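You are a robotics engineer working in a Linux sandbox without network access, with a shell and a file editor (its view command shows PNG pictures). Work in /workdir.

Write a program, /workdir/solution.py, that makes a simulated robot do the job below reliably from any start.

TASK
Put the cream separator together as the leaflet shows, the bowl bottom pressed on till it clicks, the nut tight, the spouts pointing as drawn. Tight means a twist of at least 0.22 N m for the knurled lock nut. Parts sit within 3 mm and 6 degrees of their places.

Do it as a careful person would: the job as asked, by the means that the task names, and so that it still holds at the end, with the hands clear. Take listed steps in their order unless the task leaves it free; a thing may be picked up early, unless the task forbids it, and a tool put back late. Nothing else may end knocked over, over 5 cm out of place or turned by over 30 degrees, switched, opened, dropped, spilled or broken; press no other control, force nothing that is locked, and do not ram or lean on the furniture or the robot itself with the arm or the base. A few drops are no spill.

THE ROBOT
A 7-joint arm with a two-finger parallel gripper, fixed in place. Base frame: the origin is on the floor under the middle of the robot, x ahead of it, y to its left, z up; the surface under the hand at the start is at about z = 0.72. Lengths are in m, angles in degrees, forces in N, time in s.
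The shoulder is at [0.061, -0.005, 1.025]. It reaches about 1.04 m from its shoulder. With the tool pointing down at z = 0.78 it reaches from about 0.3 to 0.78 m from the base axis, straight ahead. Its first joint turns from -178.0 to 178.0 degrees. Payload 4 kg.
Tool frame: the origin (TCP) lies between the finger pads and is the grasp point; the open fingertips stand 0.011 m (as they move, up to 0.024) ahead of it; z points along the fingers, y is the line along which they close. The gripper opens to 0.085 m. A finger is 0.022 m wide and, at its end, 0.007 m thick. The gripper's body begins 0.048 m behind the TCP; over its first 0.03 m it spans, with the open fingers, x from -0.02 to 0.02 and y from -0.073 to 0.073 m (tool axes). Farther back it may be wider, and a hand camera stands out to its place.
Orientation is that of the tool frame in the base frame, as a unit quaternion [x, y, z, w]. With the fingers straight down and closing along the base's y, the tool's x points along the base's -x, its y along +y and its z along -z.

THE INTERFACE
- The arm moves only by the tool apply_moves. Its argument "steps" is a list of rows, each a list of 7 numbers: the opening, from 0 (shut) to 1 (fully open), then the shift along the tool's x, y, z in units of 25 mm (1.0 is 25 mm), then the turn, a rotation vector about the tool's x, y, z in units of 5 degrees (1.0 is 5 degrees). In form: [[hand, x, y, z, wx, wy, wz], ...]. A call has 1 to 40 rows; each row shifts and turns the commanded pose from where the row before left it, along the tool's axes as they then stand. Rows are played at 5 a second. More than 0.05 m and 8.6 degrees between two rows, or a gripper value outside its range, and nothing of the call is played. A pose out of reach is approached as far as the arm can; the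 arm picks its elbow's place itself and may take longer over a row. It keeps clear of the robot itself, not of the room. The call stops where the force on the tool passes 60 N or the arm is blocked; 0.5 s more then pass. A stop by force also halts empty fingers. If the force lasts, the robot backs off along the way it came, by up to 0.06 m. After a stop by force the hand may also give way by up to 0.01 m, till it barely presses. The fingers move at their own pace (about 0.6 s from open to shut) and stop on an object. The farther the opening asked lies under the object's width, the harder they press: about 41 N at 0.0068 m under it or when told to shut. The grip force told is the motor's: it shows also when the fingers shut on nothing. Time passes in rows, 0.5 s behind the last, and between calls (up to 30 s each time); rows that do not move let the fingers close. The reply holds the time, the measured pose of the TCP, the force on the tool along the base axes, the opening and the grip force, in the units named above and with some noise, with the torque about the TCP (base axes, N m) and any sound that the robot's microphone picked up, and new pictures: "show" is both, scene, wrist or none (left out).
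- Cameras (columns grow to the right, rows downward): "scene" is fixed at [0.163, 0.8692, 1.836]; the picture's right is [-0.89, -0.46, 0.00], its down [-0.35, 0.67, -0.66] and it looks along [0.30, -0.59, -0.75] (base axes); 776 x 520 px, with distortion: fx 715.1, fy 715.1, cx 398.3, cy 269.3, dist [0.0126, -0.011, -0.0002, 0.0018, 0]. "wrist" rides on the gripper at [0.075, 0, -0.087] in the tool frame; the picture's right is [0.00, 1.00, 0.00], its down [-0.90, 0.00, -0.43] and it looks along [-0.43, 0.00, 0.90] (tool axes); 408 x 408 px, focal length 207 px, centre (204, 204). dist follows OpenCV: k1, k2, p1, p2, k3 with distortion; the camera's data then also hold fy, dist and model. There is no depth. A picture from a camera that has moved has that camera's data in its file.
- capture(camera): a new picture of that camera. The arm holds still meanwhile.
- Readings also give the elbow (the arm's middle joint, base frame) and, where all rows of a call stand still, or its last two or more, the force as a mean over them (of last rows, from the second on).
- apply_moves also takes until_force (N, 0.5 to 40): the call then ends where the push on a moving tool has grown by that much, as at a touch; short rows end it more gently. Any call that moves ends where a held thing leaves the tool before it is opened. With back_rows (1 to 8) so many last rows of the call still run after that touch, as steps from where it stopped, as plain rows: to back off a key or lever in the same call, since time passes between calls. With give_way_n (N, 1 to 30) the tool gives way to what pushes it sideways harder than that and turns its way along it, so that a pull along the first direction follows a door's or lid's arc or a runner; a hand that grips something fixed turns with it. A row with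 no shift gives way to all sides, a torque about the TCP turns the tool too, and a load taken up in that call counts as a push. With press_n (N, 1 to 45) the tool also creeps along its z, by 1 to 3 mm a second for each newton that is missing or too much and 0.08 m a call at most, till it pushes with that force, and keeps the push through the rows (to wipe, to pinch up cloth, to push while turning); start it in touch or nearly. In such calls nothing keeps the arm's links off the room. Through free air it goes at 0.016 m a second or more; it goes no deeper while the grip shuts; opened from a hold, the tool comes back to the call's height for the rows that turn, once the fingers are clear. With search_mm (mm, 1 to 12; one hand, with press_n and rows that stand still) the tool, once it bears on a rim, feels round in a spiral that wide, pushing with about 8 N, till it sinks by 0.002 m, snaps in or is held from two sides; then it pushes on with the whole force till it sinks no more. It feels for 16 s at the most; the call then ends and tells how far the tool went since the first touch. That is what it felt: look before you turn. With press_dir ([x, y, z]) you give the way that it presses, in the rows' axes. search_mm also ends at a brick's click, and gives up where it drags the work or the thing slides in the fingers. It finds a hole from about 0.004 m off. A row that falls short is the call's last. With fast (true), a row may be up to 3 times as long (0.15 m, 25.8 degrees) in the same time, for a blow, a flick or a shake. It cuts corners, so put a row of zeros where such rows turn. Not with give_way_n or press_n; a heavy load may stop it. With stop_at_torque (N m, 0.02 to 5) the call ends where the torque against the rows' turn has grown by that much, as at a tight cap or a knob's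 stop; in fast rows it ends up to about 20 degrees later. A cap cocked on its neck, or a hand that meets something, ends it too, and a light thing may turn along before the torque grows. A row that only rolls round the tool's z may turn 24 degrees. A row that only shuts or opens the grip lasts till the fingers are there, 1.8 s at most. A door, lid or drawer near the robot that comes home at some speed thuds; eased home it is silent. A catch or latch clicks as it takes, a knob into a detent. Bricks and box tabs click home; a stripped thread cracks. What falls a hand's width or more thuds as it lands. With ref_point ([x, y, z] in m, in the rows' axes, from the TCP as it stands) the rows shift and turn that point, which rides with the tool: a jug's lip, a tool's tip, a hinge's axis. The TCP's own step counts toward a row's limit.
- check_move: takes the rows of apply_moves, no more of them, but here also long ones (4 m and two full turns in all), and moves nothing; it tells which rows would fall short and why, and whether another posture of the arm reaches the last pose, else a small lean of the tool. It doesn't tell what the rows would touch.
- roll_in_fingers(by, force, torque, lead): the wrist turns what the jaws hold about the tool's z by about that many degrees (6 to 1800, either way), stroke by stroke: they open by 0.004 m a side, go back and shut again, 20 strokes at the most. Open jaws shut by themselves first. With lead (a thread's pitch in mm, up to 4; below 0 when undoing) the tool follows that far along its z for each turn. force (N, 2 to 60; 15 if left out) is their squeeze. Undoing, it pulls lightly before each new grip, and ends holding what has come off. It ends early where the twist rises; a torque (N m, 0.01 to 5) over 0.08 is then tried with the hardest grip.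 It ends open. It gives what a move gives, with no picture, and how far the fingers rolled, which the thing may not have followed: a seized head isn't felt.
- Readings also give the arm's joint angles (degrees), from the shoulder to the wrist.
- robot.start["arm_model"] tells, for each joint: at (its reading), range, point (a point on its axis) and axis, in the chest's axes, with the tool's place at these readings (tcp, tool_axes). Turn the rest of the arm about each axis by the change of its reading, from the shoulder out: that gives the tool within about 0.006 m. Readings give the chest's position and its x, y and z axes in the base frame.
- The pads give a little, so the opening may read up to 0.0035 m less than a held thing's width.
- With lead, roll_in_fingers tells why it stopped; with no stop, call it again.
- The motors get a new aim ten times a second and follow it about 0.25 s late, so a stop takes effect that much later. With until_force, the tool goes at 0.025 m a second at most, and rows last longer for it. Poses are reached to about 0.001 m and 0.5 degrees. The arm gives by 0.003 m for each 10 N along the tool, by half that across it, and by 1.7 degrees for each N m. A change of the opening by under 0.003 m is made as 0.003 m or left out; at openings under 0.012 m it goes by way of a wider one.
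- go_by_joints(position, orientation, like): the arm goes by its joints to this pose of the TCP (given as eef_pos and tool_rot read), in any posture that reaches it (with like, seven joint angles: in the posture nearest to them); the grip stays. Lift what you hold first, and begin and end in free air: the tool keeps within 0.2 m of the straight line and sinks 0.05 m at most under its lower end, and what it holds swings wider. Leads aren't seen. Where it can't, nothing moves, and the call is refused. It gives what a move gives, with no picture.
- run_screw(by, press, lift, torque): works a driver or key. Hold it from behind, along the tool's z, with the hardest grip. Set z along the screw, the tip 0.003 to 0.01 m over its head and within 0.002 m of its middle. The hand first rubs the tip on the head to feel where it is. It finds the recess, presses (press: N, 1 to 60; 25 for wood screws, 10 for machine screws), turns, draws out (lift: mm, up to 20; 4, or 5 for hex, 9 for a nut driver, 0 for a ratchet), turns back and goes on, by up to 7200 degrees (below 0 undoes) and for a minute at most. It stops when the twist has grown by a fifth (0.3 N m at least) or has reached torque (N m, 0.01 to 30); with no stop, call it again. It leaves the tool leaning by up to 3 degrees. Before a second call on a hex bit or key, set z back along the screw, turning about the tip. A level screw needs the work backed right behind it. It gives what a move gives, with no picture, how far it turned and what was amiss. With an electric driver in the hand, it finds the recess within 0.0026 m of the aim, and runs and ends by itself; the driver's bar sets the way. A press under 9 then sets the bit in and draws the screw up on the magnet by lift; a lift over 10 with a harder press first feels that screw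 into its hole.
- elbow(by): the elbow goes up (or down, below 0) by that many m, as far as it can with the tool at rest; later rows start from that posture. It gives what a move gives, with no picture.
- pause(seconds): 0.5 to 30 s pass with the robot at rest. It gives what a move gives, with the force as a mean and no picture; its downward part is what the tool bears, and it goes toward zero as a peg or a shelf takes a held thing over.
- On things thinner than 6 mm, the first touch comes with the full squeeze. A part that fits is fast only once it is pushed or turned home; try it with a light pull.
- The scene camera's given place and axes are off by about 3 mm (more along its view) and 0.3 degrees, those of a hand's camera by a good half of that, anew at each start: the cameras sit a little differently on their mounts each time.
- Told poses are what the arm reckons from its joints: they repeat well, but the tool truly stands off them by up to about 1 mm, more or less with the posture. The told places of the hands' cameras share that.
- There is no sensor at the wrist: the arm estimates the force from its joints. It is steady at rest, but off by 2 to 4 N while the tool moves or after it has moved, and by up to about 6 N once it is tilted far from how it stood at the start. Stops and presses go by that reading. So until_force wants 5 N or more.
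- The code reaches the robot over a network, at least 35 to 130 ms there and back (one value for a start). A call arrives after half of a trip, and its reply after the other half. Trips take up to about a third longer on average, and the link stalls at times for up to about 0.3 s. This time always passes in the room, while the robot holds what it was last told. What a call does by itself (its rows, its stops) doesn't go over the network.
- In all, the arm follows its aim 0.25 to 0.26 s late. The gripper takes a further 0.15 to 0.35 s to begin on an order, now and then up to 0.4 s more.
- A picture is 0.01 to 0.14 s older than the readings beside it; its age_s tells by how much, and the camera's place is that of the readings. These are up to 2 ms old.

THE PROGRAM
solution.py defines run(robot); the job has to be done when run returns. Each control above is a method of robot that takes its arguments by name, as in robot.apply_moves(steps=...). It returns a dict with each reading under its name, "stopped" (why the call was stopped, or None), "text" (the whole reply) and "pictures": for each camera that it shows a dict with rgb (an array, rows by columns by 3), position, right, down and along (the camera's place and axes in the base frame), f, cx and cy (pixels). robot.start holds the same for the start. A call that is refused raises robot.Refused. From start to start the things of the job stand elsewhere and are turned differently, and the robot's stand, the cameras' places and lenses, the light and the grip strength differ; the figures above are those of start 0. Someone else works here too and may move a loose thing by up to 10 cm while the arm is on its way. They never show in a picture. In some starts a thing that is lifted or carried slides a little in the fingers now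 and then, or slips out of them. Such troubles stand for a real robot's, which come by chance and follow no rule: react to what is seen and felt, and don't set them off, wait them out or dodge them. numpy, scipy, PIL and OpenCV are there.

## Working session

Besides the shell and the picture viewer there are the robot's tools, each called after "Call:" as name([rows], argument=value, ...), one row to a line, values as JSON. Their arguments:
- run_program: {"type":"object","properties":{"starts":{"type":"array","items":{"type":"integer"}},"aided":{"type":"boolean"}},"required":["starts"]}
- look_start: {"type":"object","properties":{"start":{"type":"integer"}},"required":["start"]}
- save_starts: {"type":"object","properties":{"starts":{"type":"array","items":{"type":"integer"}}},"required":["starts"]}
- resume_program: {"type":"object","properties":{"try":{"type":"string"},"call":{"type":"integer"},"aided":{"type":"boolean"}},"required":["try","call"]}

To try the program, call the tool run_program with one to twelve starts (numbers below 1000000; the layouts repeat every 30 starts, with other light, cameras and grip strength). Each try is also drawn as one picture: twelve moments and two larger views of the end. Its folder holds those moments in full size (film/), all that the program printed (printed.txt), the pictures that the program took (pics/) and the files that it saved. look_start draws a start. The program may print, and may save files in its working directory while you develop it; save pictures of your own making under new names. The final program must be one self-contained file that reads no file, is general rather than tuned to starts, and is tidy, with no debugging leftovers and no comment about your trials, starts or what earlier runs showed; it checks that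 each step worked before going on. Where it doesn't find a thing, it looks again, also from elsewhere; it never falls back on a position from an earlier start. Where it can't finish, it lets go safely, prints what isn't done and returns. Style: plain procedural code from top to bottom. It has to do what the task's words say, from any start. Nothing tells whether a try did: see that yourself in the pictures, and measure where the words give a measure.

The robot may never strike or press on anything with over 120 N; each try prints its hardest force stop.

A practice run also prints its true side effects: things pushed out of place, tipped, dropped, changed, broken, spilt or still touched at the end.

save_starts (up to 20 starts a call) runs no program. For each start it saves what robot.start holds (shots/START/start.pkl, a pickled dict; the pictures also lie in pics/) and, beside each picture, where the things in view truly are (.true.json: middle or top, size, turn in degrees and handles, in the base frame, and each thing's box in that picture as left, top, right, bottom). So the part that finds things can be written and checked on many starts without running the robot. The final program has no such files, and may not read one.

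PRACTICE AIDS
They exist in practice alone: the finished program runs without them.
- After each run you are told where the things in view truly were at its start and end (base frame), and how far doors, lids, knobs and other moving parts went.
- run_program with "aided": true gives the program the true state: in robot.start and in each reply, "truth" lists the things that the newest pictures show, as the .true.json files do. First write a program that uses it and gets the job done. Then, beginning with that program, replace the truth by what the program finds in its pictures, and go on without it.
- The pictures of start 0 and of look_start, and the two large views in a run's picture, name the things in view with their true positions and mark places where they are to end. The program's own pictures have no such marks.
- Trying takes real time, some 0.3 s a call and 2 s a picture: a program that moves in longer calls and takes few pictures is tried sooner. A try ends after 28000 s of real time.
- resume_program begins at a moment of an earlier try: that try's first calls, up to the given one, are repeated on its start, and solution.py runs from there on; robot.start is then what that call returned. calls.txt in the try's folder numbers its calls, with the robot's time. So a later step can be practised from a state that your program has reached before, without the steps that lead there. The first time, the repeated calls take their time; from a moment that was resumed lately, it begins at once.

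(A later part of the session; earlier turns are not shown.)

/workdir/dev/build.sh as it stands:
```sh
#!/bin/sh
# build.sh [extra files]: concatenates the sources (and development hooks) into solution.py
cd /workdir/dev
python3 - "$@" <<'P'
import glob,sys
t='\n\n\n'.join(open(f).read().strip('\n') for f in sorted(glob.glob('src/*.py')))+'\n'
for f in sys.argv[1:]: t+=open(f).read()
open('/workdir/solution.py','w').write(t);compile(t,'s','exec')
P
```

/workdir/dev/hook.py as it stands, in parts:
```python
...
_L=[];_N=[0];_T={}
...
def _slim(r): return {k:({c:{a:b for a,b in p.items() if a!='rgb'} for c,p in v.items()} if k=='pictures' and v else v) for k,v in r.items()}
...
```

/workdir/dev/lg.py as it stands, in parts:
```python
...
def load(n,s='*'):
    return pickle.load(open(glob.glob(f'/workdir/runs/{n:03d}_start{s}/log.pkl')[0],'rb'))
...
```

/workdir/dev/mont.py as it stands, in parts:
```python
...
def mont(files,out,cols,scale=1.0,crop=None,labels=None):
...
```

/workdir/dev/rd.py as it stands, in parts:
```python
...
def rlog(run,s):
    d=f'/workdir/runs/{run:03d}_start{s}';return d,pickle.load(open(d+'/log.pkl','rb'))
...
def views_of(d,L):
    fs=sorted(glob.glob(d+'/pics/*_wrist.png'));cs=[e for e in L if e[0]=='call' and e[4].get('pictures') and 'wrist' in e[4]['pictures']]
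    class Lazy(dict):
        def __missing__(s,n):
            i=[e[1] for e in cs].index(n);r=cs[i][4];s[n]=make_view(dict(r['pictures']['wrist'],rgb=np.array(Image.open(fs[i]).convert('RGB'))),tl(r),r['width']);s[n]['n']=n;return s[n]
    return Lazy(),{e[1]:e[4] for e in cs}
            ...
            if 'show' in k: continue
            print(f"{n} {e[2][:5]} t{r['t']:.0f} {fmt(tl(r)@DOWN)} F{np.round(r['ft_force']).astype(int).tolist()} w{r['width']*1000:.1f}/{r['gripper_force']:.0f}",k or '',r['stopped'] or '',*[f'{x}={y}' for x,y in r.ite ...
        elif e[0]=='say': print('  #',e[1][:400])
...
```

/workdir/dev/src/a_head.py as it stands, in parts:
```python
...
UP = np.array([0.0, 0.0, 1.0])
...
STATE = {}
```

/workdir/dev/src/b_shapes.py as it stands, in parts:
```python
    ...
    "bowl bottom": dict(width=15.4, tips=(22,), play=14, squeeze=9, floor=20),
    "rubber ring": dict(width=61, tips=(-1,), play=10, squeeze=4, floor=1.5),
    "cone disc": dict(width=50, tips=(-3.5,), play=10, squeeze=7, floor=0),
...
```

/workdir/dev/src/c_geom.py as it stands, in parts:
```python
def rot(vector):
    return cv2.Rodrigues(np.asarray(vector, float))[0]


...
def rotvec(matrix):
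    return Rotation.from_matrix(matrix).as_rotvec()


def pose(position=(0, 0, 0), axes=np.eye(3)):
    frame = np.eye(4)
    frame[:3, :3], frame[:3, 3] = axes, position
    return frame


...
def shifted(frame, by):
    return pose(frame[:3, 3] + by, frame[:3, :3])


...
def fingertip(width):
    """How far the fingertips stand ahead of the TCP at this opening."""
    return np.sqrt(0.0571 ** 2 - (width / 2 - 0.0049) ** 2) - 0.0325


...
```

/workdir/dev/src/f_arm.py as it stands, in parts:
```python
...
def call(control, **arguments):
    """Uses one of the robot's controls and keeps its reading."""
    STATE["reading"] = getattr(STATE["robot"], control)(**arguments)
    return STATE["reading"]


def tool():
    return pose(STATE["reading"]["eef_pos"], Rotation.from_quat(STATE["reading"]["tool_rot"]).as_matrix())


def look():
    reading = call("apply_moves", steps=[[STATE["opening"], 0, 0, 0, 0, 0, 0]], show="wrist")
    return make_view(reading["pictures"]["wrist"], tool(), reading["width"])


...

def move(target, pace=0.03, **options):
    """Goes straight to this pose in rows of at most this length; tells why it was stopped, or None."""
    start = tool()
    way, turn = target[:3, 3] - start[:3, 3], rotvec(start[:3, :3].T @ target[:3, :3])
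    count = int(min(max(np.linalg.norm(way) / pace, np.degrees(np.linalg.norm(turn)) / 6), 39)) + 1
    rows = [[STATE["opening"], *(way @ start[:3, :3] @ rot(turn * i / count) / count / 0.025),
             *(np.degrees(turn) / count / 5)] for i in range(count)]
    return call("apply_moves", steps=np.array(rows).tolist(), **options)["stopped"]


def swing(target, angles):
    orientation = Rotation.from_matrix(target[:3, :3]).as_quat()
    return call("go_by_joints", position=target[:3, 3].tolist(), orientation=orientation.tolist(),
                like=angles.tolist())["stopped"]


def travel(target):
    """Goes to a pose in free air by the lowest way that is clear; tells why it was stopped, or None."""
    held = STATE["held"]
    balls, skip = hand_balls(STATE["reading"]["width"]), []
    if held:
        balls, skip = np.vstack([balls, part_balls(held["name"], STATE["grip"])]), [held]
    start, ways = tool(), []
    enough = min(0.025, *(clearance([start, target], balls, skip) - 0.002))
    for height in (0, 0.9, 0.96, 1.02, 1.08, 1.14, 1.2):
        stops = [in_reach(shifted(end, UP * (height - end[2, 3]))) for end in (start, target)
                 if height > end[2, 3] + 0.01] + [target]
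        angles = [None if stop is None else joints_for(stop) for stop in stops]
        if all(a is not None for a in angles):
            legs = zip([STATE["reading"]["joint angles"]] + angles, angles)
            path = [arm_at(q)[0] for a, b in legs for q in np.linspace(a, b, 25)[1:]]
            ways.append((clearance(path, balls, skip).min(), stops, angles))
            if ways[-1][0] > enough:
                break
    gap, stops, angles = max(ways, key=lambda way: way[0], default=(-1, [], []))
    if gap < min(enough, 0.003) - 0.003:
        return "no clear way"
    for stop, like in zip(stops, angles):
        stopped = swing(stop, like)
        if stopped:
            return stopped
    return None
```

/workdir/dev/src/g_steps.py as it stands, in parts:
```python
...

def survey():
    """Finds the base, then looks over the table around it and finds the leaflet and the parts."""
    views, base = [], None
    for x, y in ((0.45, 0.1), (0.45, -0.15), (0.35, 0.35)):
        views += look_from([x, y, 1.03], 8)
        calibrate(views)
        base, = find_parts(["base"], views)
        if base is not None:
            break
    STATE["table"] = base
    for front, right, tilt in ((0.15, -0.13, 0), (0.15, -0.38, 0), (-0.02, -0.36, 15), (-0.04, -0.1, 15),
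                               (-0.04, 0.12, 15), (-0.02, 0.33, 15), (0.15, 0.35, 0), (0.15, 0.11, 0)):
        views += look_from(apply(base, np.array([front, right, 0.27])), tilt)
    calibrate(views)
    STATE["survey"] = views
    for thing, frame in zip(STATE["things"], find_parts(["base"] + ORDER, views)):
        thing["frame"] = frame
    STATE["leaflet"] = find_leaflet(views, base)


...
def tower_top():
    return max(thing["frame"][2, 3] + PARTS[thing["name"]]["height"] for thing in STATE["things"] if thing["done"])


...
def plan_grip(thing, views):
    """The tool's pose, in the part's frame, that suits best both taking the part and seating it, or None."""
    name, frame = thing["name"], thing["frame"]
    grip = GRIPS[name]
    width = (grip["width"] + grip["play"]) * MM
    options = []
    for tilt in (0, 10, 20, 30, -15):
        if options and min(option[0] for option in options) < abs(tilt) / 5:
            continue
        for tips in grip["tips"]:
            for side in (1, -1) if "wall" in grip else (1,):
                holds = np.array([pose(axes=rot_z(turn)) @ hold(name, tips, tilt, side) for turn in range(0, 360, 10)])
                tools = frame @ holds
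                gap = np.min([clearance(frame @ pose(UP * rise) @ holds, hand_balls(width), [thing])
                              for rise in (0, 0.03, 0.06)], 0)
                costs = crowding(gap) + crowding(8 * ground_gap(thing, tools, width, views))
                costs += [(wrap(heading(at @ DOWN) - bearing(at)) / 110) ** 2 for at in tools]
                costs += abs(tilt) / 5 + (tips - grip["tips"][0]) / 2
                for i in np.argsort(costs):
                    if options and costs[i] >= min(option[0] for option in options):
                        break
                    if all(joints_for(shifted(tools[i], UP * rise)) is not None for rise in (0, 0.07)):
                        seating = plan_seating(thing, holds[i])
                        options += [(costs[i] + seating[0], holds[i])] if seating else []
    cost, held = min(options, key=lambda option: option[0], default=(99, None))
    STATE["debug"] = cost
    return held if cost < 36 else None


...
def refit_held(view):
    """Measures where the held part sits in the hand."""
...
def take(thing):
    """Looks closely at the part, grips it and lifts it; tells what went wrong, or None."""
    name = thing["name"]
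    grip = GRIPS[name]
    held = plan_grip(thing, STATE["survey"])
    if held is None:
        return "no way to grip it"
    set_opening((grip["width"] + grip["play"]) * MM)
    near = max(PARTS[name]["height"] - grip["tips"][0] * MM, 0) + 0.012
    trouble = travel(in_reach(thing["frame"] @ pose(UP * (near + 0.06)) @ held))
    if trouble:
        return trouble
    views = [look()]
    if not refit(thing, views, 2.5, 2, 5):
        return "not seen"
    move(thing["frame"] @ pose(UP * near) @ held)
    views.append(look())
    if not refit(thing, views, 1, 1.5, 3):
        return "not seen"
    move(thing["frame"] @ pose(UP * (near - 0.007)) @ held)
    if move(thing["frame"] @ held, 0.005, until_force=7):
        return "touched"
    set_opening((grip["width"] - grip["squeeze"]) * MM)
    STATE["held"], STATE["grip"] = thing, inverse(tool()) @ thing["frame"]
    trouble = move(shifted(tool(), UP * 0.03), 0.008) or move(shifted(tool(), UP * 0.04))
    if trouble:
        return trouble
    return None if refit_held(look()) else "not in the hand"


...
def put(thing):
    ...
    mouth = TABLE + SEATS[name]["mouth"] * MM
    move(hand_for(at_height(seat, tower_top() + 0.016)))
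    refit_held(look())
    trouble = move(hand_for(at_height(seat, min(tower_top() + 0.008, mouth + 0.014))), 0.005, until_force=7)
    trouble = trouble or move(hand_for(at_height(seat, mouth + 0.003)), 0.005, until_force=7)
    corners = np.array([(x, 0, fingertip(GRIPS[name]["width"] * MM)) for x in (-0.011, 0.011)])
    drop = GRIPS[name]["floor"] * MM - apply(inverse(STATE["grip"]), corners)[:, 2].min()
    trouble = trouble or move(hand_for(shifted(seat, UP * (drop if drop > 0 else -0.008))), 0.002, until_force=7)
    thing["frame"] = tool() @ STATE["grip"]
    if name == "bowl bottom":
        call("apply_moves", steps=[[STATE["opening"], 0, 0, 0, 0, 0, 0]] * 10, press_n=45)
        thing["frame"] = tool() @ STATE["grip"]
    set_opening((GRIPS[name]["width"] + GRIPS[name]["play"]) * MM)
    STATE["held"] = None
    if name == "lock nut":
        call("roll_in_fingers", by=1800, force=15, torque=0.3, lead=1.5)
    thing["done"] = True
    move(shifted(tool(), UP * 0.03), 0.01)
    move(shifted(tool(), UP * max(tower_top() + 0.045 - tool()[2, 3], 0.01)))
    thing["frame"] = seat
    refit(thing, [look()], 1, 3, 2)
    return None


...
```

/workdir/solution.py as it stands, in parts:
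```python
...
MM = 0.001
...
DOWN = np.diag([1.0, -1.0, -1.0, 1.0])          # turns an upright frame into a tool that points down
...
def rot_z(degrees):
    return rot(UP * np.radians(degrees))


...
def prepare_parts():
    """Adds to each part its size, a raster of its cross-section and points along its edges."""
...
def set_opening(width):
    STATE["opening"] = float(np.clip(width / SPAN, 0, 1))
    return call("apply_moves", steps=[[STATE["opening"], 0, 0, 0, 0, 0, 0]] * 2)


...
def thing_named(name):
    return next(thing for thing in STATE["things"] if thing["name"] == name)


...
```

```bash
cd /workdir/dev; python3 - <<'P'
from rd import *
d,L=rlog(10,5)
for e in L:
    if e[0]=='call' and e[1] in (38,39,40,41): print(e[1],e[3],'\n',e[4]['text'][:900],'\n')
P
cat lg.py; ls /workdir /workdir/runs; python3 -c "
import json;print(json.dumps(json.load(open('/workdir/shots/5/pics/000_scene.true.json')))[:2500])"
```

```text
38 {'steps': [[0.07529411764705882, 0, 0, 0, 0, 0, 0], [0.07529411764705882, 0, 0, 0, 0, 0, 0], [0.07529411764705882, 0, 0, 0, 0, 0, 0], [0.07529411764705882, 0, 0, 0, 0, 0, 0], [0.07529411764705882, 0, 0, 0, 0, 0, 0], [0.07529411764705882, 0, 0, 0, 0, 0, 0], [0.07529411764705882, 0, 0, 0, 0, 0, 0], [0.07529411764705882, 0, 0, 0, 0, 0, 0], [0.07529411764705882, 0, 0, 0, 0, 0, 0], [0.07529411764705882, 0, 0, 0, 0, 0, 0]], 'press_n': 45} 
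 t: 80.3
eef_pos: [0.5794, -0.0341, 0.8516]
tool_rot: [1.0, -0.028, 0.01, -0.001]
ft_force: [-14.2, -2.5, 43.6]
mean force: [-10.93, -2.2, 33.88]
ft_torque: [0.13, 0.48, 0.04]
width: 0.0155
gripper_force: 31.5
joint angles: [-3.6, 39.1, 0.7, 88.2, -0.8, 51.6, 1.5]
elbow: [0.325, -0.0221, 1.351]
joints allow a turn about the tool's z of: [220.0, -220.0]
chest position: [-0.001, 0.0, 1.025]
chest axes: [[1.0, 0.0, 0.0012], [0.0, 1.0, 0.0], [-0.0012, 0.0, 1.0]]
heard: snap 

39 {'steps': [[0.3458823529411764, 0, 0, 0, 0, 0, 0], [0.3458823529411764, 0, 0, 0, 0, 0, 0]]} 
 t: 82.5
eef_pos: [0.5795, -0.034, 0.8516]
tool_rot: [1.0, -0.028, 0.008, -0.001]
ft_force: [0.6, -1.8, -0.2]
mean force: [0.4, -1.85, -0.22]
ft_torque: [0.11, 0.04, 0.03]
width: 0.0295
gripper_force: 0.2
joint angles: [-3.5, 39.1, 0.8, 88.2, -0.8, 51.9, 1.4]
elbow: [0.3251, -0.0212, 1.3509]
joints allow a turn about the tool's z of: [220.0, -220.0]
chest position: [-0.0002, -0.0, 1.0248]
chest axes: [[1.0, 0.0, 0.0], [0.0, 1.0, 0.0], [0.0, 0.0, 1.0]] 

40 {'steps': [[0.3458823529411764, 0.004779142508010705, -0.0007337770233072132, -0.29996103308291294, 0.0, 0.0, 0.0], [0.3458823529411764, 0.004779142508010705, -0.0007337770233072132, -0.29996103308291294, 0.0, 0.0, 0.0], [0.3458823529411764, 0.004779142508010705, -0.0007337770233072132, -0.29996103308291294, 0.0, 0.0, 0.0], [0.3458823529411764, 0.004779142508010705, -0.0007337770233072132, -0.29996103308291294, 0.0, 0.0, 0.0]]} 
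 t: 84.5
eef_pos: [0.579, -0.0341, 0.8549]
tool_rot: [1.0, -0.026, 0.006, -0.003]
ft_force: [0.5, -2.0, -0.5]
ft_torque: [0.43, 0.11, -0.13]
width: 0.0292
gripper_force: 0.1
joint angles: [-3.7, 38.9, 0.6, 87.8, -0.9, 52.7, 1.8]
elbow: [0.323, -0.0227, 1.3519]
joints allow a turn about the tool's z of: [220.0, -220.0]
chest position: [-0.0002, -0.0, 1.0248]
chest axes: [[1.0, 0.0, 0.0], [0.0, 1.0, 0.0], [0.0, 0.0, 1.0]] 

41 {'steps': [[0.3458823529411764, 0.010883252932903164, -0.0057999909247285365, -0.9194630416669898, 0.0, 0.0, 0.0], [0.3458823529411764, 0.010883252932903164, -0.0057999909247285365, -0.9194630416669898, 0.0, 0.0, 0.0], [0.3458823529411764, 0.010883252932903164, -0.0057999909247285365, -0.9194630416669898, 0.0, 0.0, 0.0]]} 
 t: 85.7
eef_pos: [0.5787, -0.0343, 0.9238]
tool_rot: [1.0, -0.026, 0.006, -0.003]
ft_force: [-0.7, -0.3, 0.4]
ft_torque: [0.01, -0.09, -0.25]
width: 0.0292
gripper_force: 0.1
joint angles: [-3.7, 33.9, 0.7, 82.7, -0.8, 62.7, 1.6]
elbow: [0.294, -0.0199, 1.3739]
joints allow a turn about the tool's z of: [220.0, -220.0]
chest position: [-0.0002, -0.0, 1.0248]
chest axes: [[1.0, 0.0, 0.0], [0.0, 1.0, 0.0], [0.0, 0.0, 1.0]] 

import pickle,glob
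def load(n,s='*'):
    return pickle.load(open(glob.glob(f'/workdir/runs/{n:03d}_start{s}/log.pkl')[0],'rb'))
def pics(n,s='*',cam='wrist'):
    return [(t,r['pictures'][cam],r) for t,r in load(n,s) if r.get('pictures') and cam in r['pictures']]
/workdir:
dev
pics
runs
shots
solution.py
start0

/workdir/runs:
002_start1
004_start0
005_start0
006_start0
007_start13
007_start26
007_start3
007_start5
008_start0
008_start1
008_start10
008_start12
008_start13
008_start14
008_start2
008_start3
008_start4
008_start5
008_start6
008_start8
009_start0
009_start5
010_start5
{"time_s": 0.0, "things": [{"name": "separator base", "centre": [0.58, -0.035, 0.77], "size": [0.148, 0.132, 0.1], "yaw": -90.0, "tilt": 0, "foot_top_z": [0.72, 0.82], "box": [378, 207, 470, 291]}, {"name": "rubber ring", "centre": [0.428, 0.228, 0.737], "size": [0.061, 0.061, 0.004], "yaw": -90.0, "tilt": 0, "foot_top_z": [0.735, 0.739], "box": [438, 370, 479, 407]}, {"name": "cone disc", "centre": [0.428, 0.309, 0.743], "size": [0.05, 0.05, 0.011], "yaw": -90.0, "tilt": 0, "foot_top_z": [0.738, 0.748], "box": [423, 416, 459, 450]}, {"name": "cone disc", "centre": [0.509, 0.147, 0.743], "size": [0.05, 0.05, 0.011], "yaw": -90.0, "tilt": 0, "foot_top_z": [0.738, 0.748], "box": [412, 319, 443, 345]}, {"name": "cone disc", "centre": [0.509, 0.228, 0.743], "size": [0.05, 0.05, 0.011], "yaw": -90.0, "tilt": 0, "foot_top_z": [0.738, 0.748], "box": [392, 356, 425, 385]}, {"name": "cone disc", "centre": [0.509, 0.309, 0.743], "size": [0.05, 0.05, 0.011], "yaw": -90.0, "tilt": 0, "foot_top_z": [0.738, 0.748], "box": [370, 398, 405, 429]}, {"name": "cone disc", "centre": [0.591, 0.147, 0.743], "size": [0.05, 0.05, 0.011], "yaw": -90.0, "tilt": 0, "foot_top_z": [0.738, 0.748], "box": [366, 305, 396, 329]}, {"name": "cone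 disc", "centre": [0.591, 0.228, 0.743], "size": [0.05, 0.05, 0.011], "yaw": -90.0, "tilt": 0, "foot_top_z": [0.738, 0.748], "box": [344, 340, 376, 367]}, {"name": "top disc", "centre": [0.57, 0.393, 0.738], "size": [0.05, 0.05, 0.021], "yaw": 161.0, "tilt": 0, "foot_top_z": [0.727, 0.748], "box": [306, 435, 342, 469]}, {"name": "bowl hood", "centre": [0.672, 0.147, 0.75], "size": [0.06, 0.06, 0.046], "yaw": -90.0, "tilt": 0, "foot_top_z": [0.727, 0.772], "box": [319, 283, 356, 321]}, {"name": "skim milk spout", "centre": [0.473, -0.258, 0.765], "size": [0.11, 0.177, 0.077], "yaw": -82.0, "tilt": 0, "foot_top_z": [0.727, 0.804], "box": [471, 151, 560, 212]}, {"name": "cream spout", "centre": [0.417, -0.489, 0.741], "size": [0.11, 0.177, 0.029], "yaw": -9.0, "tilt": 0, "foot_top_z": [0.727, 0.756], "box": [531, 126, 583, 168]}, {"name": "float chamber", "centre": [0.781, -0.152, 0.737], "size": [0.11, 0.11, 0.035], "yaw": 1.0, "tilt": 0, "foot_top_z": [0.72, 0.755], "box": [328, 167, 382, 211]}, {"name": "float", "centre": [0.709, 0.373, 0.735], "size": [0.056, 0.056, 0.017], "yaw": 122.0, "tilt": 0, "foot_top_z": [0.727, 0.744], "box": [225, 385, 266, 423]}, {"name": "milk tank", "centre": [0.612, -0.438, 0.768], "size": [0.159, 0.159, 0.082], "yaw":
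```

View /workdir/runs/010_start5/film.png

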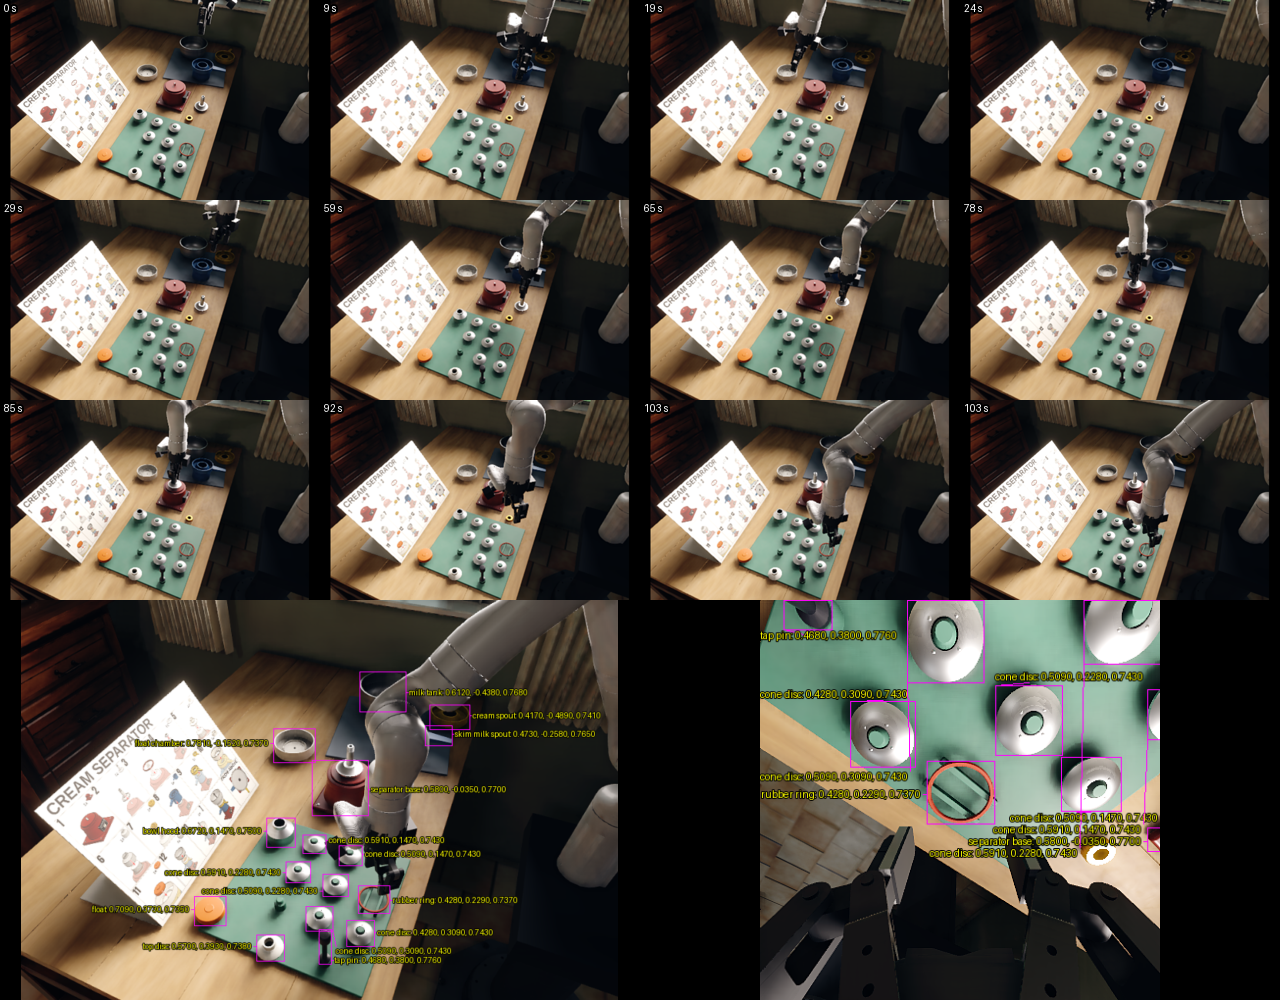

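```bash
cd /workdir/dev; python3 - <<'P'
import re
f='src/f_arm.py';t=open(f).read()
a=t.index('def move(');b=t.index('def travel(')
t=t[:a]+'''def move(target, pace=0.03, **options):
    """Goes straight to this pose in rows of at most this length; tells why it was stopped, or None."""
    for _ in range(2):
        start = STATE["aim"]
        way, turn = target[:3, 3] - start[:3, 3], rotvec(start[:3, :3].T @ target[:3, :3])
        count = int(min(max(np.linalg.norm(way) / pace, np.degrees(np.linalg.norm(turn)) / 6), 39)) + 1
        rows = [[STATE["opening"], *(way @ start[:3, :3] @ rot(turn * i / count) / count / 0.025),
                 *(np.degrees(turn) / count / 5)] for i in range(count)]
        stopped = call("apply_moves", steps=np.array(rows).tolist(), **options)["stopped"]
        share = np.clip((tool() - start)[:3, 3] @ way / (way @ way + 1e-12), 0, 1) if stopped else 1
        STATE["aim"] = pose(start[:3, 3] + share * way, start[:3, :3] @ rot(share * turn))
        if np.linalg.norm((tool() - STATE["aim"])[:3, 3]) < 0.004:
            break
        STATE["aim"] = tool()
        if stopped:
            break
    return stopped


def feel(control, **arguments):
    """Uses a control that finds its own way, and goes on from where it ends."""
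    reading = call(control, **arguments)
    STATE["aim"] = tool()
    return reading


def swing(target, angles):
    orientation = Rotation.from_matrix(target[:3, :3]).as_quat()
    stopped = call("go_by_joints", position=target[:3, 3].tolist(), orientation=orientation.tolist(),
                   like=angles.tolist())["stopped"]
    STATE["aim"] = tool() if stopped else target
    return stopped


'''+t[b:]
open(f,'w').write(t)
f='src/g_steps.py';t=open(f).read()
t=t.replace('''                costs += abs(tilt) / 5 + (tips''','''                costs += grip.get("rails", 0) * (tools[:, :3, 1] @ STATE["table"][:3, 1]) ** 2
                costs += abs(tilt) / 5 + (tips''')
t=t.replace('''move(shifted(tool(), UP * 0.03), 0.008) or move(shifted(tool(), UP * 0.04))''','''move(shifted(STATE["aim"], UP * 0.03), 0.008) or move(shifted(STATE["aim"], UP * 0.04))''')
t=t.replace('''        call("apply_moves", steps=[[STATE["opening"], 0, 0, 0, 0, 0, 0]] * 10, press_n=45)''','''        feel("apply_moves", steps=[[STATE["opening"], 0, 0, 0, 0, 0, 0]] * 10, press_n=45)''')
t=t.replace('''call("roll_in_fingers"''','''feel("roll_in_fingers"''')
t=t.replace('''    move(shifted(tool(), UP * 0.03), 0.01)
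    move(shifted(tool(), UP * max(tower_top() + 0.045 - tool()[2, 3], 0.01)))
    thing["frame"] = seat
''','''    move(shifted(STATE["aim"], UP * 0.03), 0.01)
    move(shifted(STATE["aim"], UP * max(tower_top() + 0.045 - tool()[2, 3], 0.01)))
    thing["frame"] = seat
''')
t=t.replace('''    survey()
''','''    STATE["aim"] = tool()
    survey()
''')
t=t.replace('''    thing["frame"] = tool() @ STATE["grip"]
    if name == "bowl bottom":''','''    thing["frame"] = tool() @ STATE["grip"]
    refit_held(look())
    if name == "bowl bottom":''')
open(f,'w').write(t)
f='src/b_shapes.py';t=open(f).read()
t=t.replace('play=10, squeeze=4, floor=1.5)','play=10, squeeze=4, floor=1.5, rails=40)')
open(f,'w').write(t)
P
./build.sh hook.py
```

```text
(no output)
```

Call:
run_program(starts=[5], aided=true)

```text
start 5: the program ran to its end; ended at 108 s after 57 calls; force stops 0; side effects: none; picture: runs/011_start5/film.png
truly, at the start (base frame, m): separator base middle [0.58, -0.035, 0.77], turned -90.0 degrees; rubber ring middle [0.428, 0.228, 0.737], turned -90.0 degrees; cone disc middle [0.428, 0.309, 0.743], turned -90.0 degrees; cone disc middle [0.509, 0.147, 0.743], turned -90.0 degrees; cone disc middle [0.509, 0.228, 0.743], turned -90.0 degrees; cone disc middle [0.509, 0.309, 0.743], turned -90.0 degrees; cone disc middle [0.591, 0.147, 0.743], turned -90.0 degrees; cone disc middle [0.591, 0.228, 0.743], turned -90.0 degrees; top disc middle [0.57, 0.393, 0.738], turned 161.0 degrees; bowl hood middle [0.672, 0.147, 0.75], turned -90.0 degrees; skim milk spout middle [0.473, -0.258, 0.765], turned -82.0 degrees; cream spout middle [0.417, -0.489, 0.741], turned -9.0 degrees; float chamber middle [0.781, -0.152, 0.737], turned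 1.0 degrees; float middle [0.709, 0.373, 0.735], turned 122.0 degrees; milk tank middle [0.612, -0.438, 0.768], turned -6.0 degrees; tap pin middle [0.468, 0.38, 0.776], turned -90.0 degrees
truly, at the end (base frame, m): separator base middle [0.58, -0.035, 0.77], turned -90.0 degrees; rubber ring middle [0.427, 0.228, 0.737], turned -90.0 degrees; cone disc middle [0.428, 0.309, 0.743], turned -90.0 degrees; cone disc middle [0.509, 0.147, 0.743], turned -90.0 degrees; cone disc middle [0.509, 0.228, 0.743], turned -90.0 degrees; cone disc middle [0.509, 0.309, 0.743], turned -90.0 degrees; cone disc middle [0.591, 0.147, 0.743], turned -90.0 degrees; cone disc middle [0.591, 0.228, 0.743], turned -90.0 degrees; top disc middle [0.57, 0.393, 0.738], turned 161.0 degrees; bowl hood middle [0.672, 0.147, 0.75], turned -90.0 degrees; skim milk spout middle [0.473, -0.258, 0.765], turned -82.0 degrees; cream spout middle [0.417, -0.489, 0.741], turned -9.0 degrees; float chamber middle [0.781, -0.152, 0.737], turned 1.0 degrees; float middle [0.709, 0.373, 0.735], turned 123.0 degrees; milk tank middle [0.612, -0.438, 0.768], turned -6.0 degrees; tap pin middle [0.468, 0.38, 0.776], turned -90.0 degrees
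rubber ring not in the hand
```

```bash
cd /workdir/dev; python3 rd.py 11 5 33 70 | sed 's/joints allow.*\]//' ; cat > pv.py <<'P'
"""pv.py RUN START scale cols n1 n2 ... [crop=x0,y0,x1,y1]: montage of the wrist pictures of these calls"""
from rd import *
a=[x for x in sys.argv[1:] if '=' not in x];o=dict(x.split('=') for x in sys.argv[1:] if '=' in x)
d,L=rlog(int(a[0]),a[1]);W,R=views_of(d,L)
ns=[int(x) for x in a[4:]]
ims=[np.uint8(255*W[n]['rgb'][:,:,::-1]**0.8) for n in ns]
mont(ims,'m1.png',int(a[3]),float(a[2]),[int(x) for x in o['crop'].split(',')] if 'crop' in o else None,ns)
P
```

```text
33 apply t74 (578.9,-34.5,881.0) l0.6 h-2.7 F[-1, -1, -2] w15.5/31   
    fit bowl bottom v[34] q0.79 (579.8,-34.4,836.8) l0.1 h-3.0 d[0.2, 0.1, 0.6] 
35 apply t76 (578.3,-34.2,872.5) l0.6 h-2.7 F[1, -1, 0] w15.5/31 {'until_force': 7}  
36 apply t77 (578.1,-34.3,867.1) l0.5 h-2.7 F[0, -1, -1] w15.5/31 {'until_force': 7}  
37 apply t79 (578.4,-33.9,853.0) l0.6 h-2.7 F[-1, -2, 0] w15.5/31 {'until_force': 7}  
    fit bowl bottom v[38] q0.80 (579.3,-33.9,808.4) l0.5 h-3.0 d[-0.1, -0.1, -0.2] 
39 apply t83 (578.6,-34.3,851.8) l0.8 h-2.9 F[-16, 0, 44] w15.5/32 {'press_n': 45}  mean force=[-12.83, -0.6, 34.02]  heard=snap
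40 apply t85 (578.7,-34.3,851.7) l0.6 h-3.0 F[0, 0, 0] w29.5/0   mean force=[0.24, -0.79, 0.58] 
41 apply t87 (578.7,-33.7,855.8) l0.7 h-3.1 F[-1, -2, -1] w29.2/0   
42 apply t88 (578.1,-34.7,881.8) l0.8 h-3.1 F[0, 0, -1] w29.2/0   
43 apply t90 (578.6,-35.1,924.6) l0.8 h-3.1 F[1, -1, 0] w29.2/0   
    fit bowl bottom v[44] q0.68 (579.8,-34.1,807.6) l0.6 h-3.2 d[0.4, 0.1, -0.4] 
  # put bowl bottom -> None cpu 0.2
  # plan_grip rubber ring -> (1.1, '(0.0,0.0,17.5)l0.0h90') cpu 0.0
45 apply t92 (578.5,-35.3,923.7) l0.7 h-2.6 F[1, -1, 0] w70.9/0   mean force=[0.79, -0.86, 0.12] 
46 go_by t93 (578.9,-35.5,960.7) l0.8 h-2.6 F[-1, -1, -2] w70.9/0  
47 go_by t97 (427.7,227.9,960.1) l0.8 h89.8 F[0, -1, 0] w70.9/0  
48 go_by t98 (427.3,228.0,833.3) l0.9 h90.3 F[-1, -1, 1] w70.9/0  
    fit rubber ring v[49] q0.49 (426.9,227.3,737.8) l1.3 h0.0 d[-0.1, 0.5, -0.9] err[-1.1, -0.7, 2.8] z735.0 tilt0
50 apply t101 (426.7,227.6,772.2) l1.1 h90.1 F[-1, -2, 0] w70.9/0   
    fit rubber ring v[49, 51] q0.58 (426.9,228.1,736.5) l4.1 h0.0 d[-0.0, 0.8, -1.3] err[-1.1, 0.2, 1.5] z735.0 tilt0
52 apply t102 (426.8,229.7,764.3) l4.1 h90.1 F[-1, 0, 0] w70.9/0   
53 apply t103 (426.9,229.2,754.0) l4.1 h90.1 F[0, -1, 0] w70.9/0 {'until_force': 7}  
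54 apply t105 (426.7,229.5,753.9) l4.2 h90.1 F[0, 0, 1] w57.2/0   mean force=[-0.14, -0.51, 0.91] 
55 apply t106 (426.5,229.5,784.5) l4.2 h90.1 F[-1, 0, 0] w56.9/0   
56 apply t107 (427.3,229.6,824.4) l4.1 h90.1 F[-2, -1, 0] w56.9/0   
    fit rubber ring v[57] q0.15 (429.2,228.0,807.5) l6.9 h0.0 d[1.8, -0.2, 1.0] err[2.1, 0.3, 72.5] z735.0 tilt0
  # take rubber ring -> not in the hand cpu 0.2
```

```bash
cd /workdir/dev; python3 pv.py 11 5 2 3 44 49 51 57 38 34 crop=90,110,320,340
```

```text
(no output)
```

View /workdir/dev/m1.png

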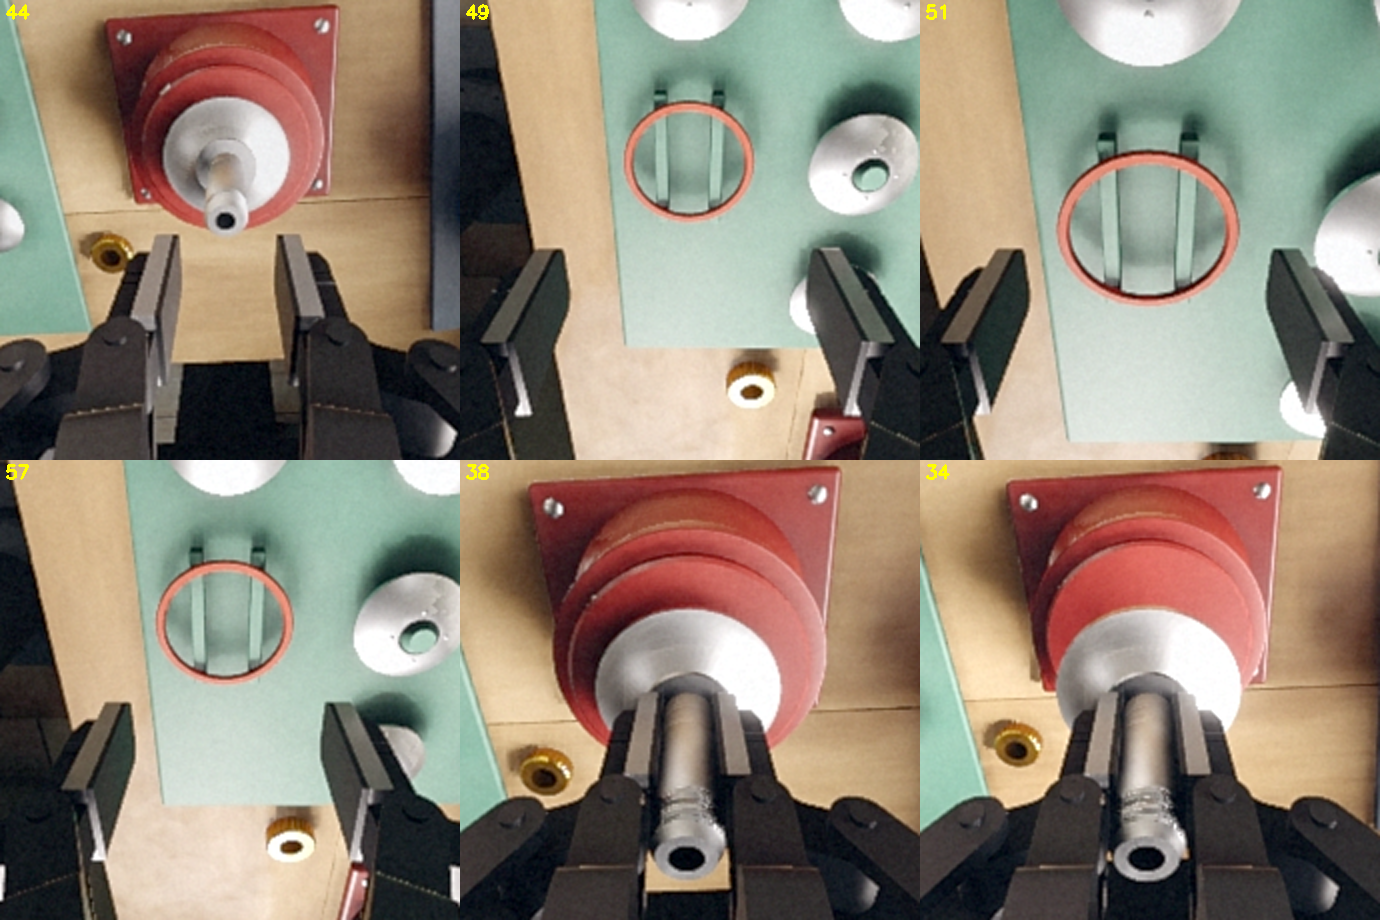

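```bash
cd /workdir/dev; cat > res.py <<'P'
"""res.py RUN START CALL experiment.py : builds solution.py that resumes with the STATE last logged at or before CALL"""
import sys,base64,subprocess,pickle
run,s,n,ex=int(sys.argv[1]),sys.argv[2],int(sys.argv[3]),sys.argv[4]
d=f'/workdir/runs/{run:03d}_start{s}';L=pickle.load(open(d+'/log.pkl','rb'))
e=[e for e in L if e[0]=='enter' and e[3]<=n][-1];print('state from',e[1:4])
am=[e for e in L if e[0]=='call'][0][4].get('arm_model')
open('_res.py','w').write(f'''
import base64
def resume(robot):
    prepare_parts();STATE.update(_pk.loads(base64.b64decode({base64.b64encode(e[4])!r})))
    robot.start.setdefault('arm_model',{am!r})
    STATE.update(robot=robot,reading=robot.start,survey=[]);_N[0]={n}
    if {e[3]!=n}: STATE['aim']=tool()
    _L[-1]=('call',{n},'start',{{}},_slim(robot.start))
'''+open(ex).read())
subprocess.run(['./build.sh','hook.py','_res.py'])
P
cat > x1.py <<'P'
def _run(robot):
    resume(robot)
    t=thing_named('rubber ring');f=pose([0.4275,0.228,0.735],rot_z(90))
    move(f@pose([0,0,0.0185])@DOWN,0.004)
    for w in (55,52,49,45):
        set_opening(w*MM);look()
        move(shifted(STATE['aim'],UP*0.012),0.004);look()
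        move(shifted(STATE['aim'],-UP*0.012),0.004)
        set_opening(0.071);look()
P
python3 res.py 11 5 53 x1.py; sed -i "s/\*\[f'{x}={y}' for x,y in r.items() if x not in(/*[f'{x}={y}' for x,y in r.items() if not x.startswith(('joints allow','stopped in')) and x not in(/" rd.py
```

```text
state from ('take', 'rubber ring', 44)
```

Call:
resume_program(try="011_start5", call=53, aided=true)

```text
start 5: the program ran to its end; ended at 142 s after 31 calls; force stops 0; side effects: none; picture: runs/012_start5/film.png
truly, at the start (base frame, m): separator base middle [0.58, -0.035, 0.77], turned -90.0 degrees; rubber ring middle [0.428, 0.228, 0.737], turned -90.0 degrees; cone disc middle [0.428, 0.309, 0.743], turned -90.0 degrees; cone disc middle [0.509, 0.147, 0.743], turned -90.0 degrees; cone disc middle [0.509, 0.228, 0.743], turned -90.0 degrees; cone disc middle [0.509, 0.309, 0.743], turned -90.0 degrees; cone disc middle [0.591, 0.147, 0.743], turned -90.0 degrees; cone disc middle [0.591, 0.228, 0.743], turned -90.0 degrees; top disc middle [0.57, 0.393, 0.738], turned 161.0 degrees; bowl hood middle [0.672, 0.147, 0.75], turned -90.0 degrees; skim milk spout middle [0.473, -0.258, 0.765], turned -82.0 degrees; cream spout middle [0.417, -0.489, 0.741], turned -9.0 degrees; float chamber middle [0.781, -0.152, 0.737], turned 1.0 degrees; float middle [0.709, 0.373, 0.735], turned 122.0 degrees; milk tank middle [0.612, -0.438, 0.768], turned -6.0 degrees; tap pin middle [0.468, 0.38, 0.776], turned -90.0 degrees
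truly, at the end (base frame, m): separator base middle [0.58, -0.035, 0.77], turned -90.0 degrees; rubber ring middle [0.427, 0.228, 0.737], turned -90.0 degrees; cone disc middle [0.428, 0.309, 0.743], turned -90.0 degrees; cone disc middle [0.509, 0.147, 0.743], turned -90.0 degrees; cone disc middle [0.509, 0.228, 0.743], turned -90.0 degrees; cone disc middle [0.509, 0.309, 0.743], turned -90.0 degrees; cone disc middle [0.591, 0.147, 0.743], turned -90.0 degrees; cone disc middle [0.591, 0.228, 0.743], turned -90.0 degrees; top disc middle [0.57, 0.393, 0.738], turned 161.0 degrees; bowl hood middle [0.672, 0.147, 0.75], turned -90.0 degrees; skim milk spout middle [0.473, -0.258, 0.765], turned -82.0 degrees; cream spout middle [0.417, -0.489, 0.741], turned -9.0 degrees; float chamber middle [0.781, -0.152, 0.737], turned 1.0 degrees; float middle [0.709, 0.373, 0.735], turned 123.0 degrees; milk tank middle [0.612, -0.438, 0.768], turned -6.0 degrees; tap pin middle [0.468, 0.38, 0.776], turned -90.0 degrees
```

```bash
cd /workdir/dev; python3 rd.py 12 5 | head -40; ls ../runs/012_start5/pics | head -8; python3 pv.py 12 5 1.6 4 56 58 63 65 70 72 77 79 crop=100,110,310,320
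```

```text
53 start t103 (427.0,229.3,754.2) l4.1 h90.1 F[0, -1, 0] w70.9/0  
54 apply t105 (427.4,228.7,755.0) l0.1 h90.0 F[0, 0, 3] w32.4/20  
55 apply t106 (427.4,228.6,755.0) l0.1 h90.0 F[1, -1, 0] w55.4/1   mean force=[0.71, -0.69, -0.05]
57 apply t109 (427.6,228.7,765.7) l0.2 h90.0 F[1, -1, 0] w54.7/0  
59 apply t111 (426.8,228.1,758.4) l0.1 h90.0 F[-2, -1, 11] w55.4/3  
60 apply t112 (427.5,228.2,757.8) l0.4 h90.0 F[-6, -4, 22] w57.2/8  
61 apply t114 (427.5,228.2,758.9) l0.3 h90.0 F[0, 0, 0] w70.9/0   mean force=[-0.35, 0.09, 0.47]
63 apply t117 (427.5,228.2,759.5) l0.3 h90.0 F[-1, 0, 0] w51.8/0   mean force=[-0.74, 0.26, 0.34]
65 apply t119 (427.3,228.0,760.0) l0.3 h90.0 F[-1, 1, 0] w51.8/0  
66 apply t120 (428.6,228.6,771.0) l0.2 h90.0 F[0, -1, -2] w51.8/0  
68 apply t122 (428.1,228.2,759.5) l0.1 h90.0 F[-2, 1, 1] w51.8/0  
69 apply t124 (428.3,228.5,758.4) l0.1 h90.0 F[0, 0, 0] w70.9/0   mean force=[-0.45, 0.11, 0.1]
71 apply t126 (428.3,228.7,760.1) l0.1 h90.0 F[-1, -1, 4] w49.0/0   mean force=[-0.49, -0.62, 2.2]
73 apply t128 (427.6,228.4,770.6) l0.1 h90.0 F[-2, 0, 0] w49.0/0  
75 apply t131 (428.0,228.5,760.0) l0.1 h90.0 F[-2, -2, 4] w49.0/0  
76 apply t132 (428.2,228.4,758.3) l0.1 h90.0 F[-1, -1, 0] w70.9/0   mean force=[-1.37, -1.37, 2.41]
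78 apply t134 (428.6,228.7,760.8) l0.0 h90.0 F[-2, 0, 5] w44.6/0   mean force=[-1.78, -0.79, 3.58]
80 apply t136 (428.3,228.9,770.7) l0.0 h90.0 F[-1, 0, -1] w44.6/0  
82 apply t139 (428.0,228.4,760.6) l0.1 h90.0 F[0, 0, 5] w44.6/0  
83 apply t141 (427.9,228.4,760.6) l0.1 h90.0 F[-1, -1, 1] w70.9/0   mean force=[-1.03, -0.72, 0.9]
071_wrist.json
071_wrist.png
074_wrist.json
074_wrist.png
078_wrist.json
078_wrist.png
081_wrist.json
081_wrist.pngTraceback (most recent call last):
  File "/workdir/dev/pv.py", line 6, in <module>
    ims=[np.uint8(255*W[n]['rgb'][:,:,::-1]**0.8) for n in ns]
                      ~^^^
  File "/workdir/dev/rd.py", line 12, in __missing__
    i=[e[1] for e in cs].index(n);r=cs[i][4];s[n]=make_view(dict(r['pictures']['wrist'],rgb=np.array(Image.open(fs[i]).convert('RGB'))),tl(r),r['width']);s[n]['n']=n;return s[n]
ValueError: 63 is not in list
```

View /workdir/dev/m1.png

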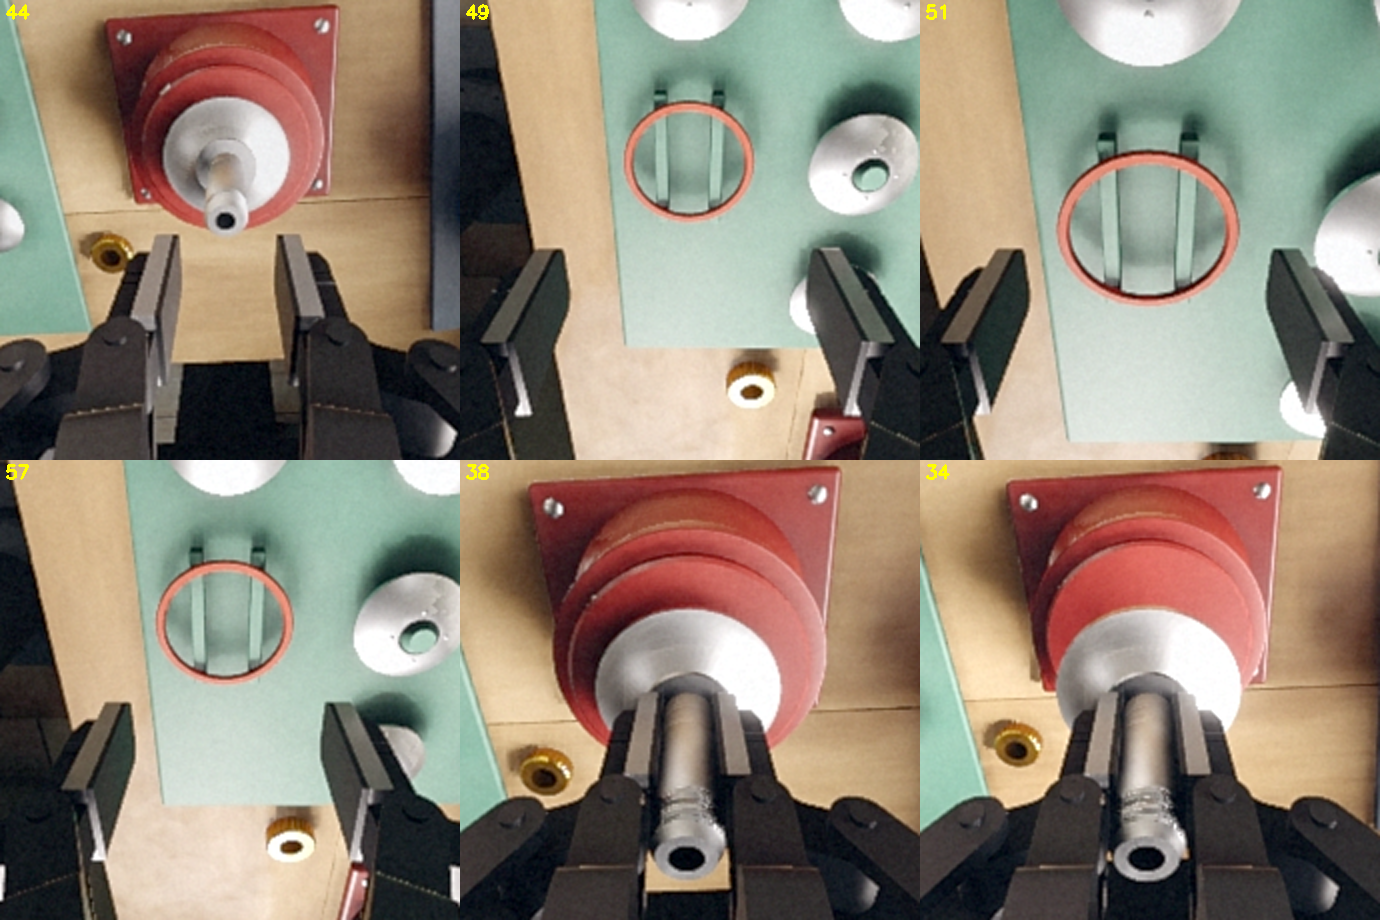

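```bash
cd /workdir/dev; sed -i "s/    if {e\[3\]!=n}: STATE\['aim'\]=tool()/    if {e[3]!=n}: STATE['aim']=tool();STATE['opening']={[x for x in L if x[0]=='call' and x[1]<=n and 'steps' in x[3]][-1][3]['steps'][-1][0]}/" res.py; python3 - <<'P'
from rd import *
d,L=rlog(12,5);print([e[1] for e in L if e[0]=='call' and e[4].get('pictures')],len(glob.glob(d+'/pics/*wrist.png')), L[0][4].keys())
P
python3 pv.py 12 5 1.6 4 56 58 62 64 67 70 72 74 crop=100,110,310,320
```

```text
[56, 58, 62, 64, 67, 70, 72, 74, 77, 79, 81, 84] 12 dict_keys(['stopped', 'text', 't', 'eef_pos', 'tool_rot', 'ft_force', 'ft_torque', 'width', 'gripper_force', 'joint angles', 'elbow', "joints allow a turn about the tool's z of", 'chest position', 'chest axes', 'truth', 'pictures', 'arm_model'])
```

View /workdir/dev/m1.png

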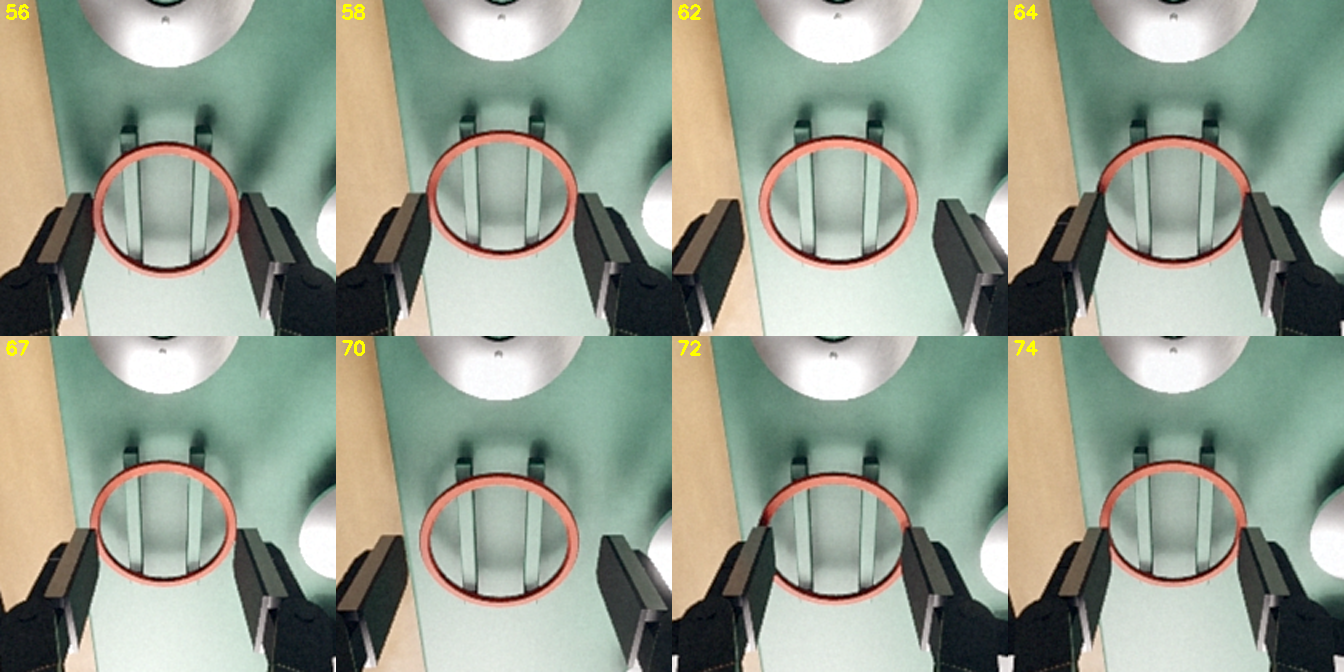

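```bash
cd /workdir/dev; cat > x1.py <<'P'
def _run(robot):
    resume(robot)
    t=thing_named('rubber ring');f=pose([0.4275,0.228,0.735],rot_z(90))
    for w,tips in ((57,-4),(54,-4),(50,-4),(54,-1.5),(50,-1.5),(45,-1.5)):
        move(f@pose([0,0,fingertip(w*MM)+tips*MM])@DOWN,0.004)
        set_opening(w*MM);look()
        move(shifted(STATE['aim'],UP*0.012),0.004);call('pause',seconds=3);look()
        move(shifted(STATE['aim'],-UP*0.004),0.004)
        set_opening(0.071)
P
python3 res.py 11 5 53 x1.py
```

```text
state from ('take', 'rubber ring', 44)
```

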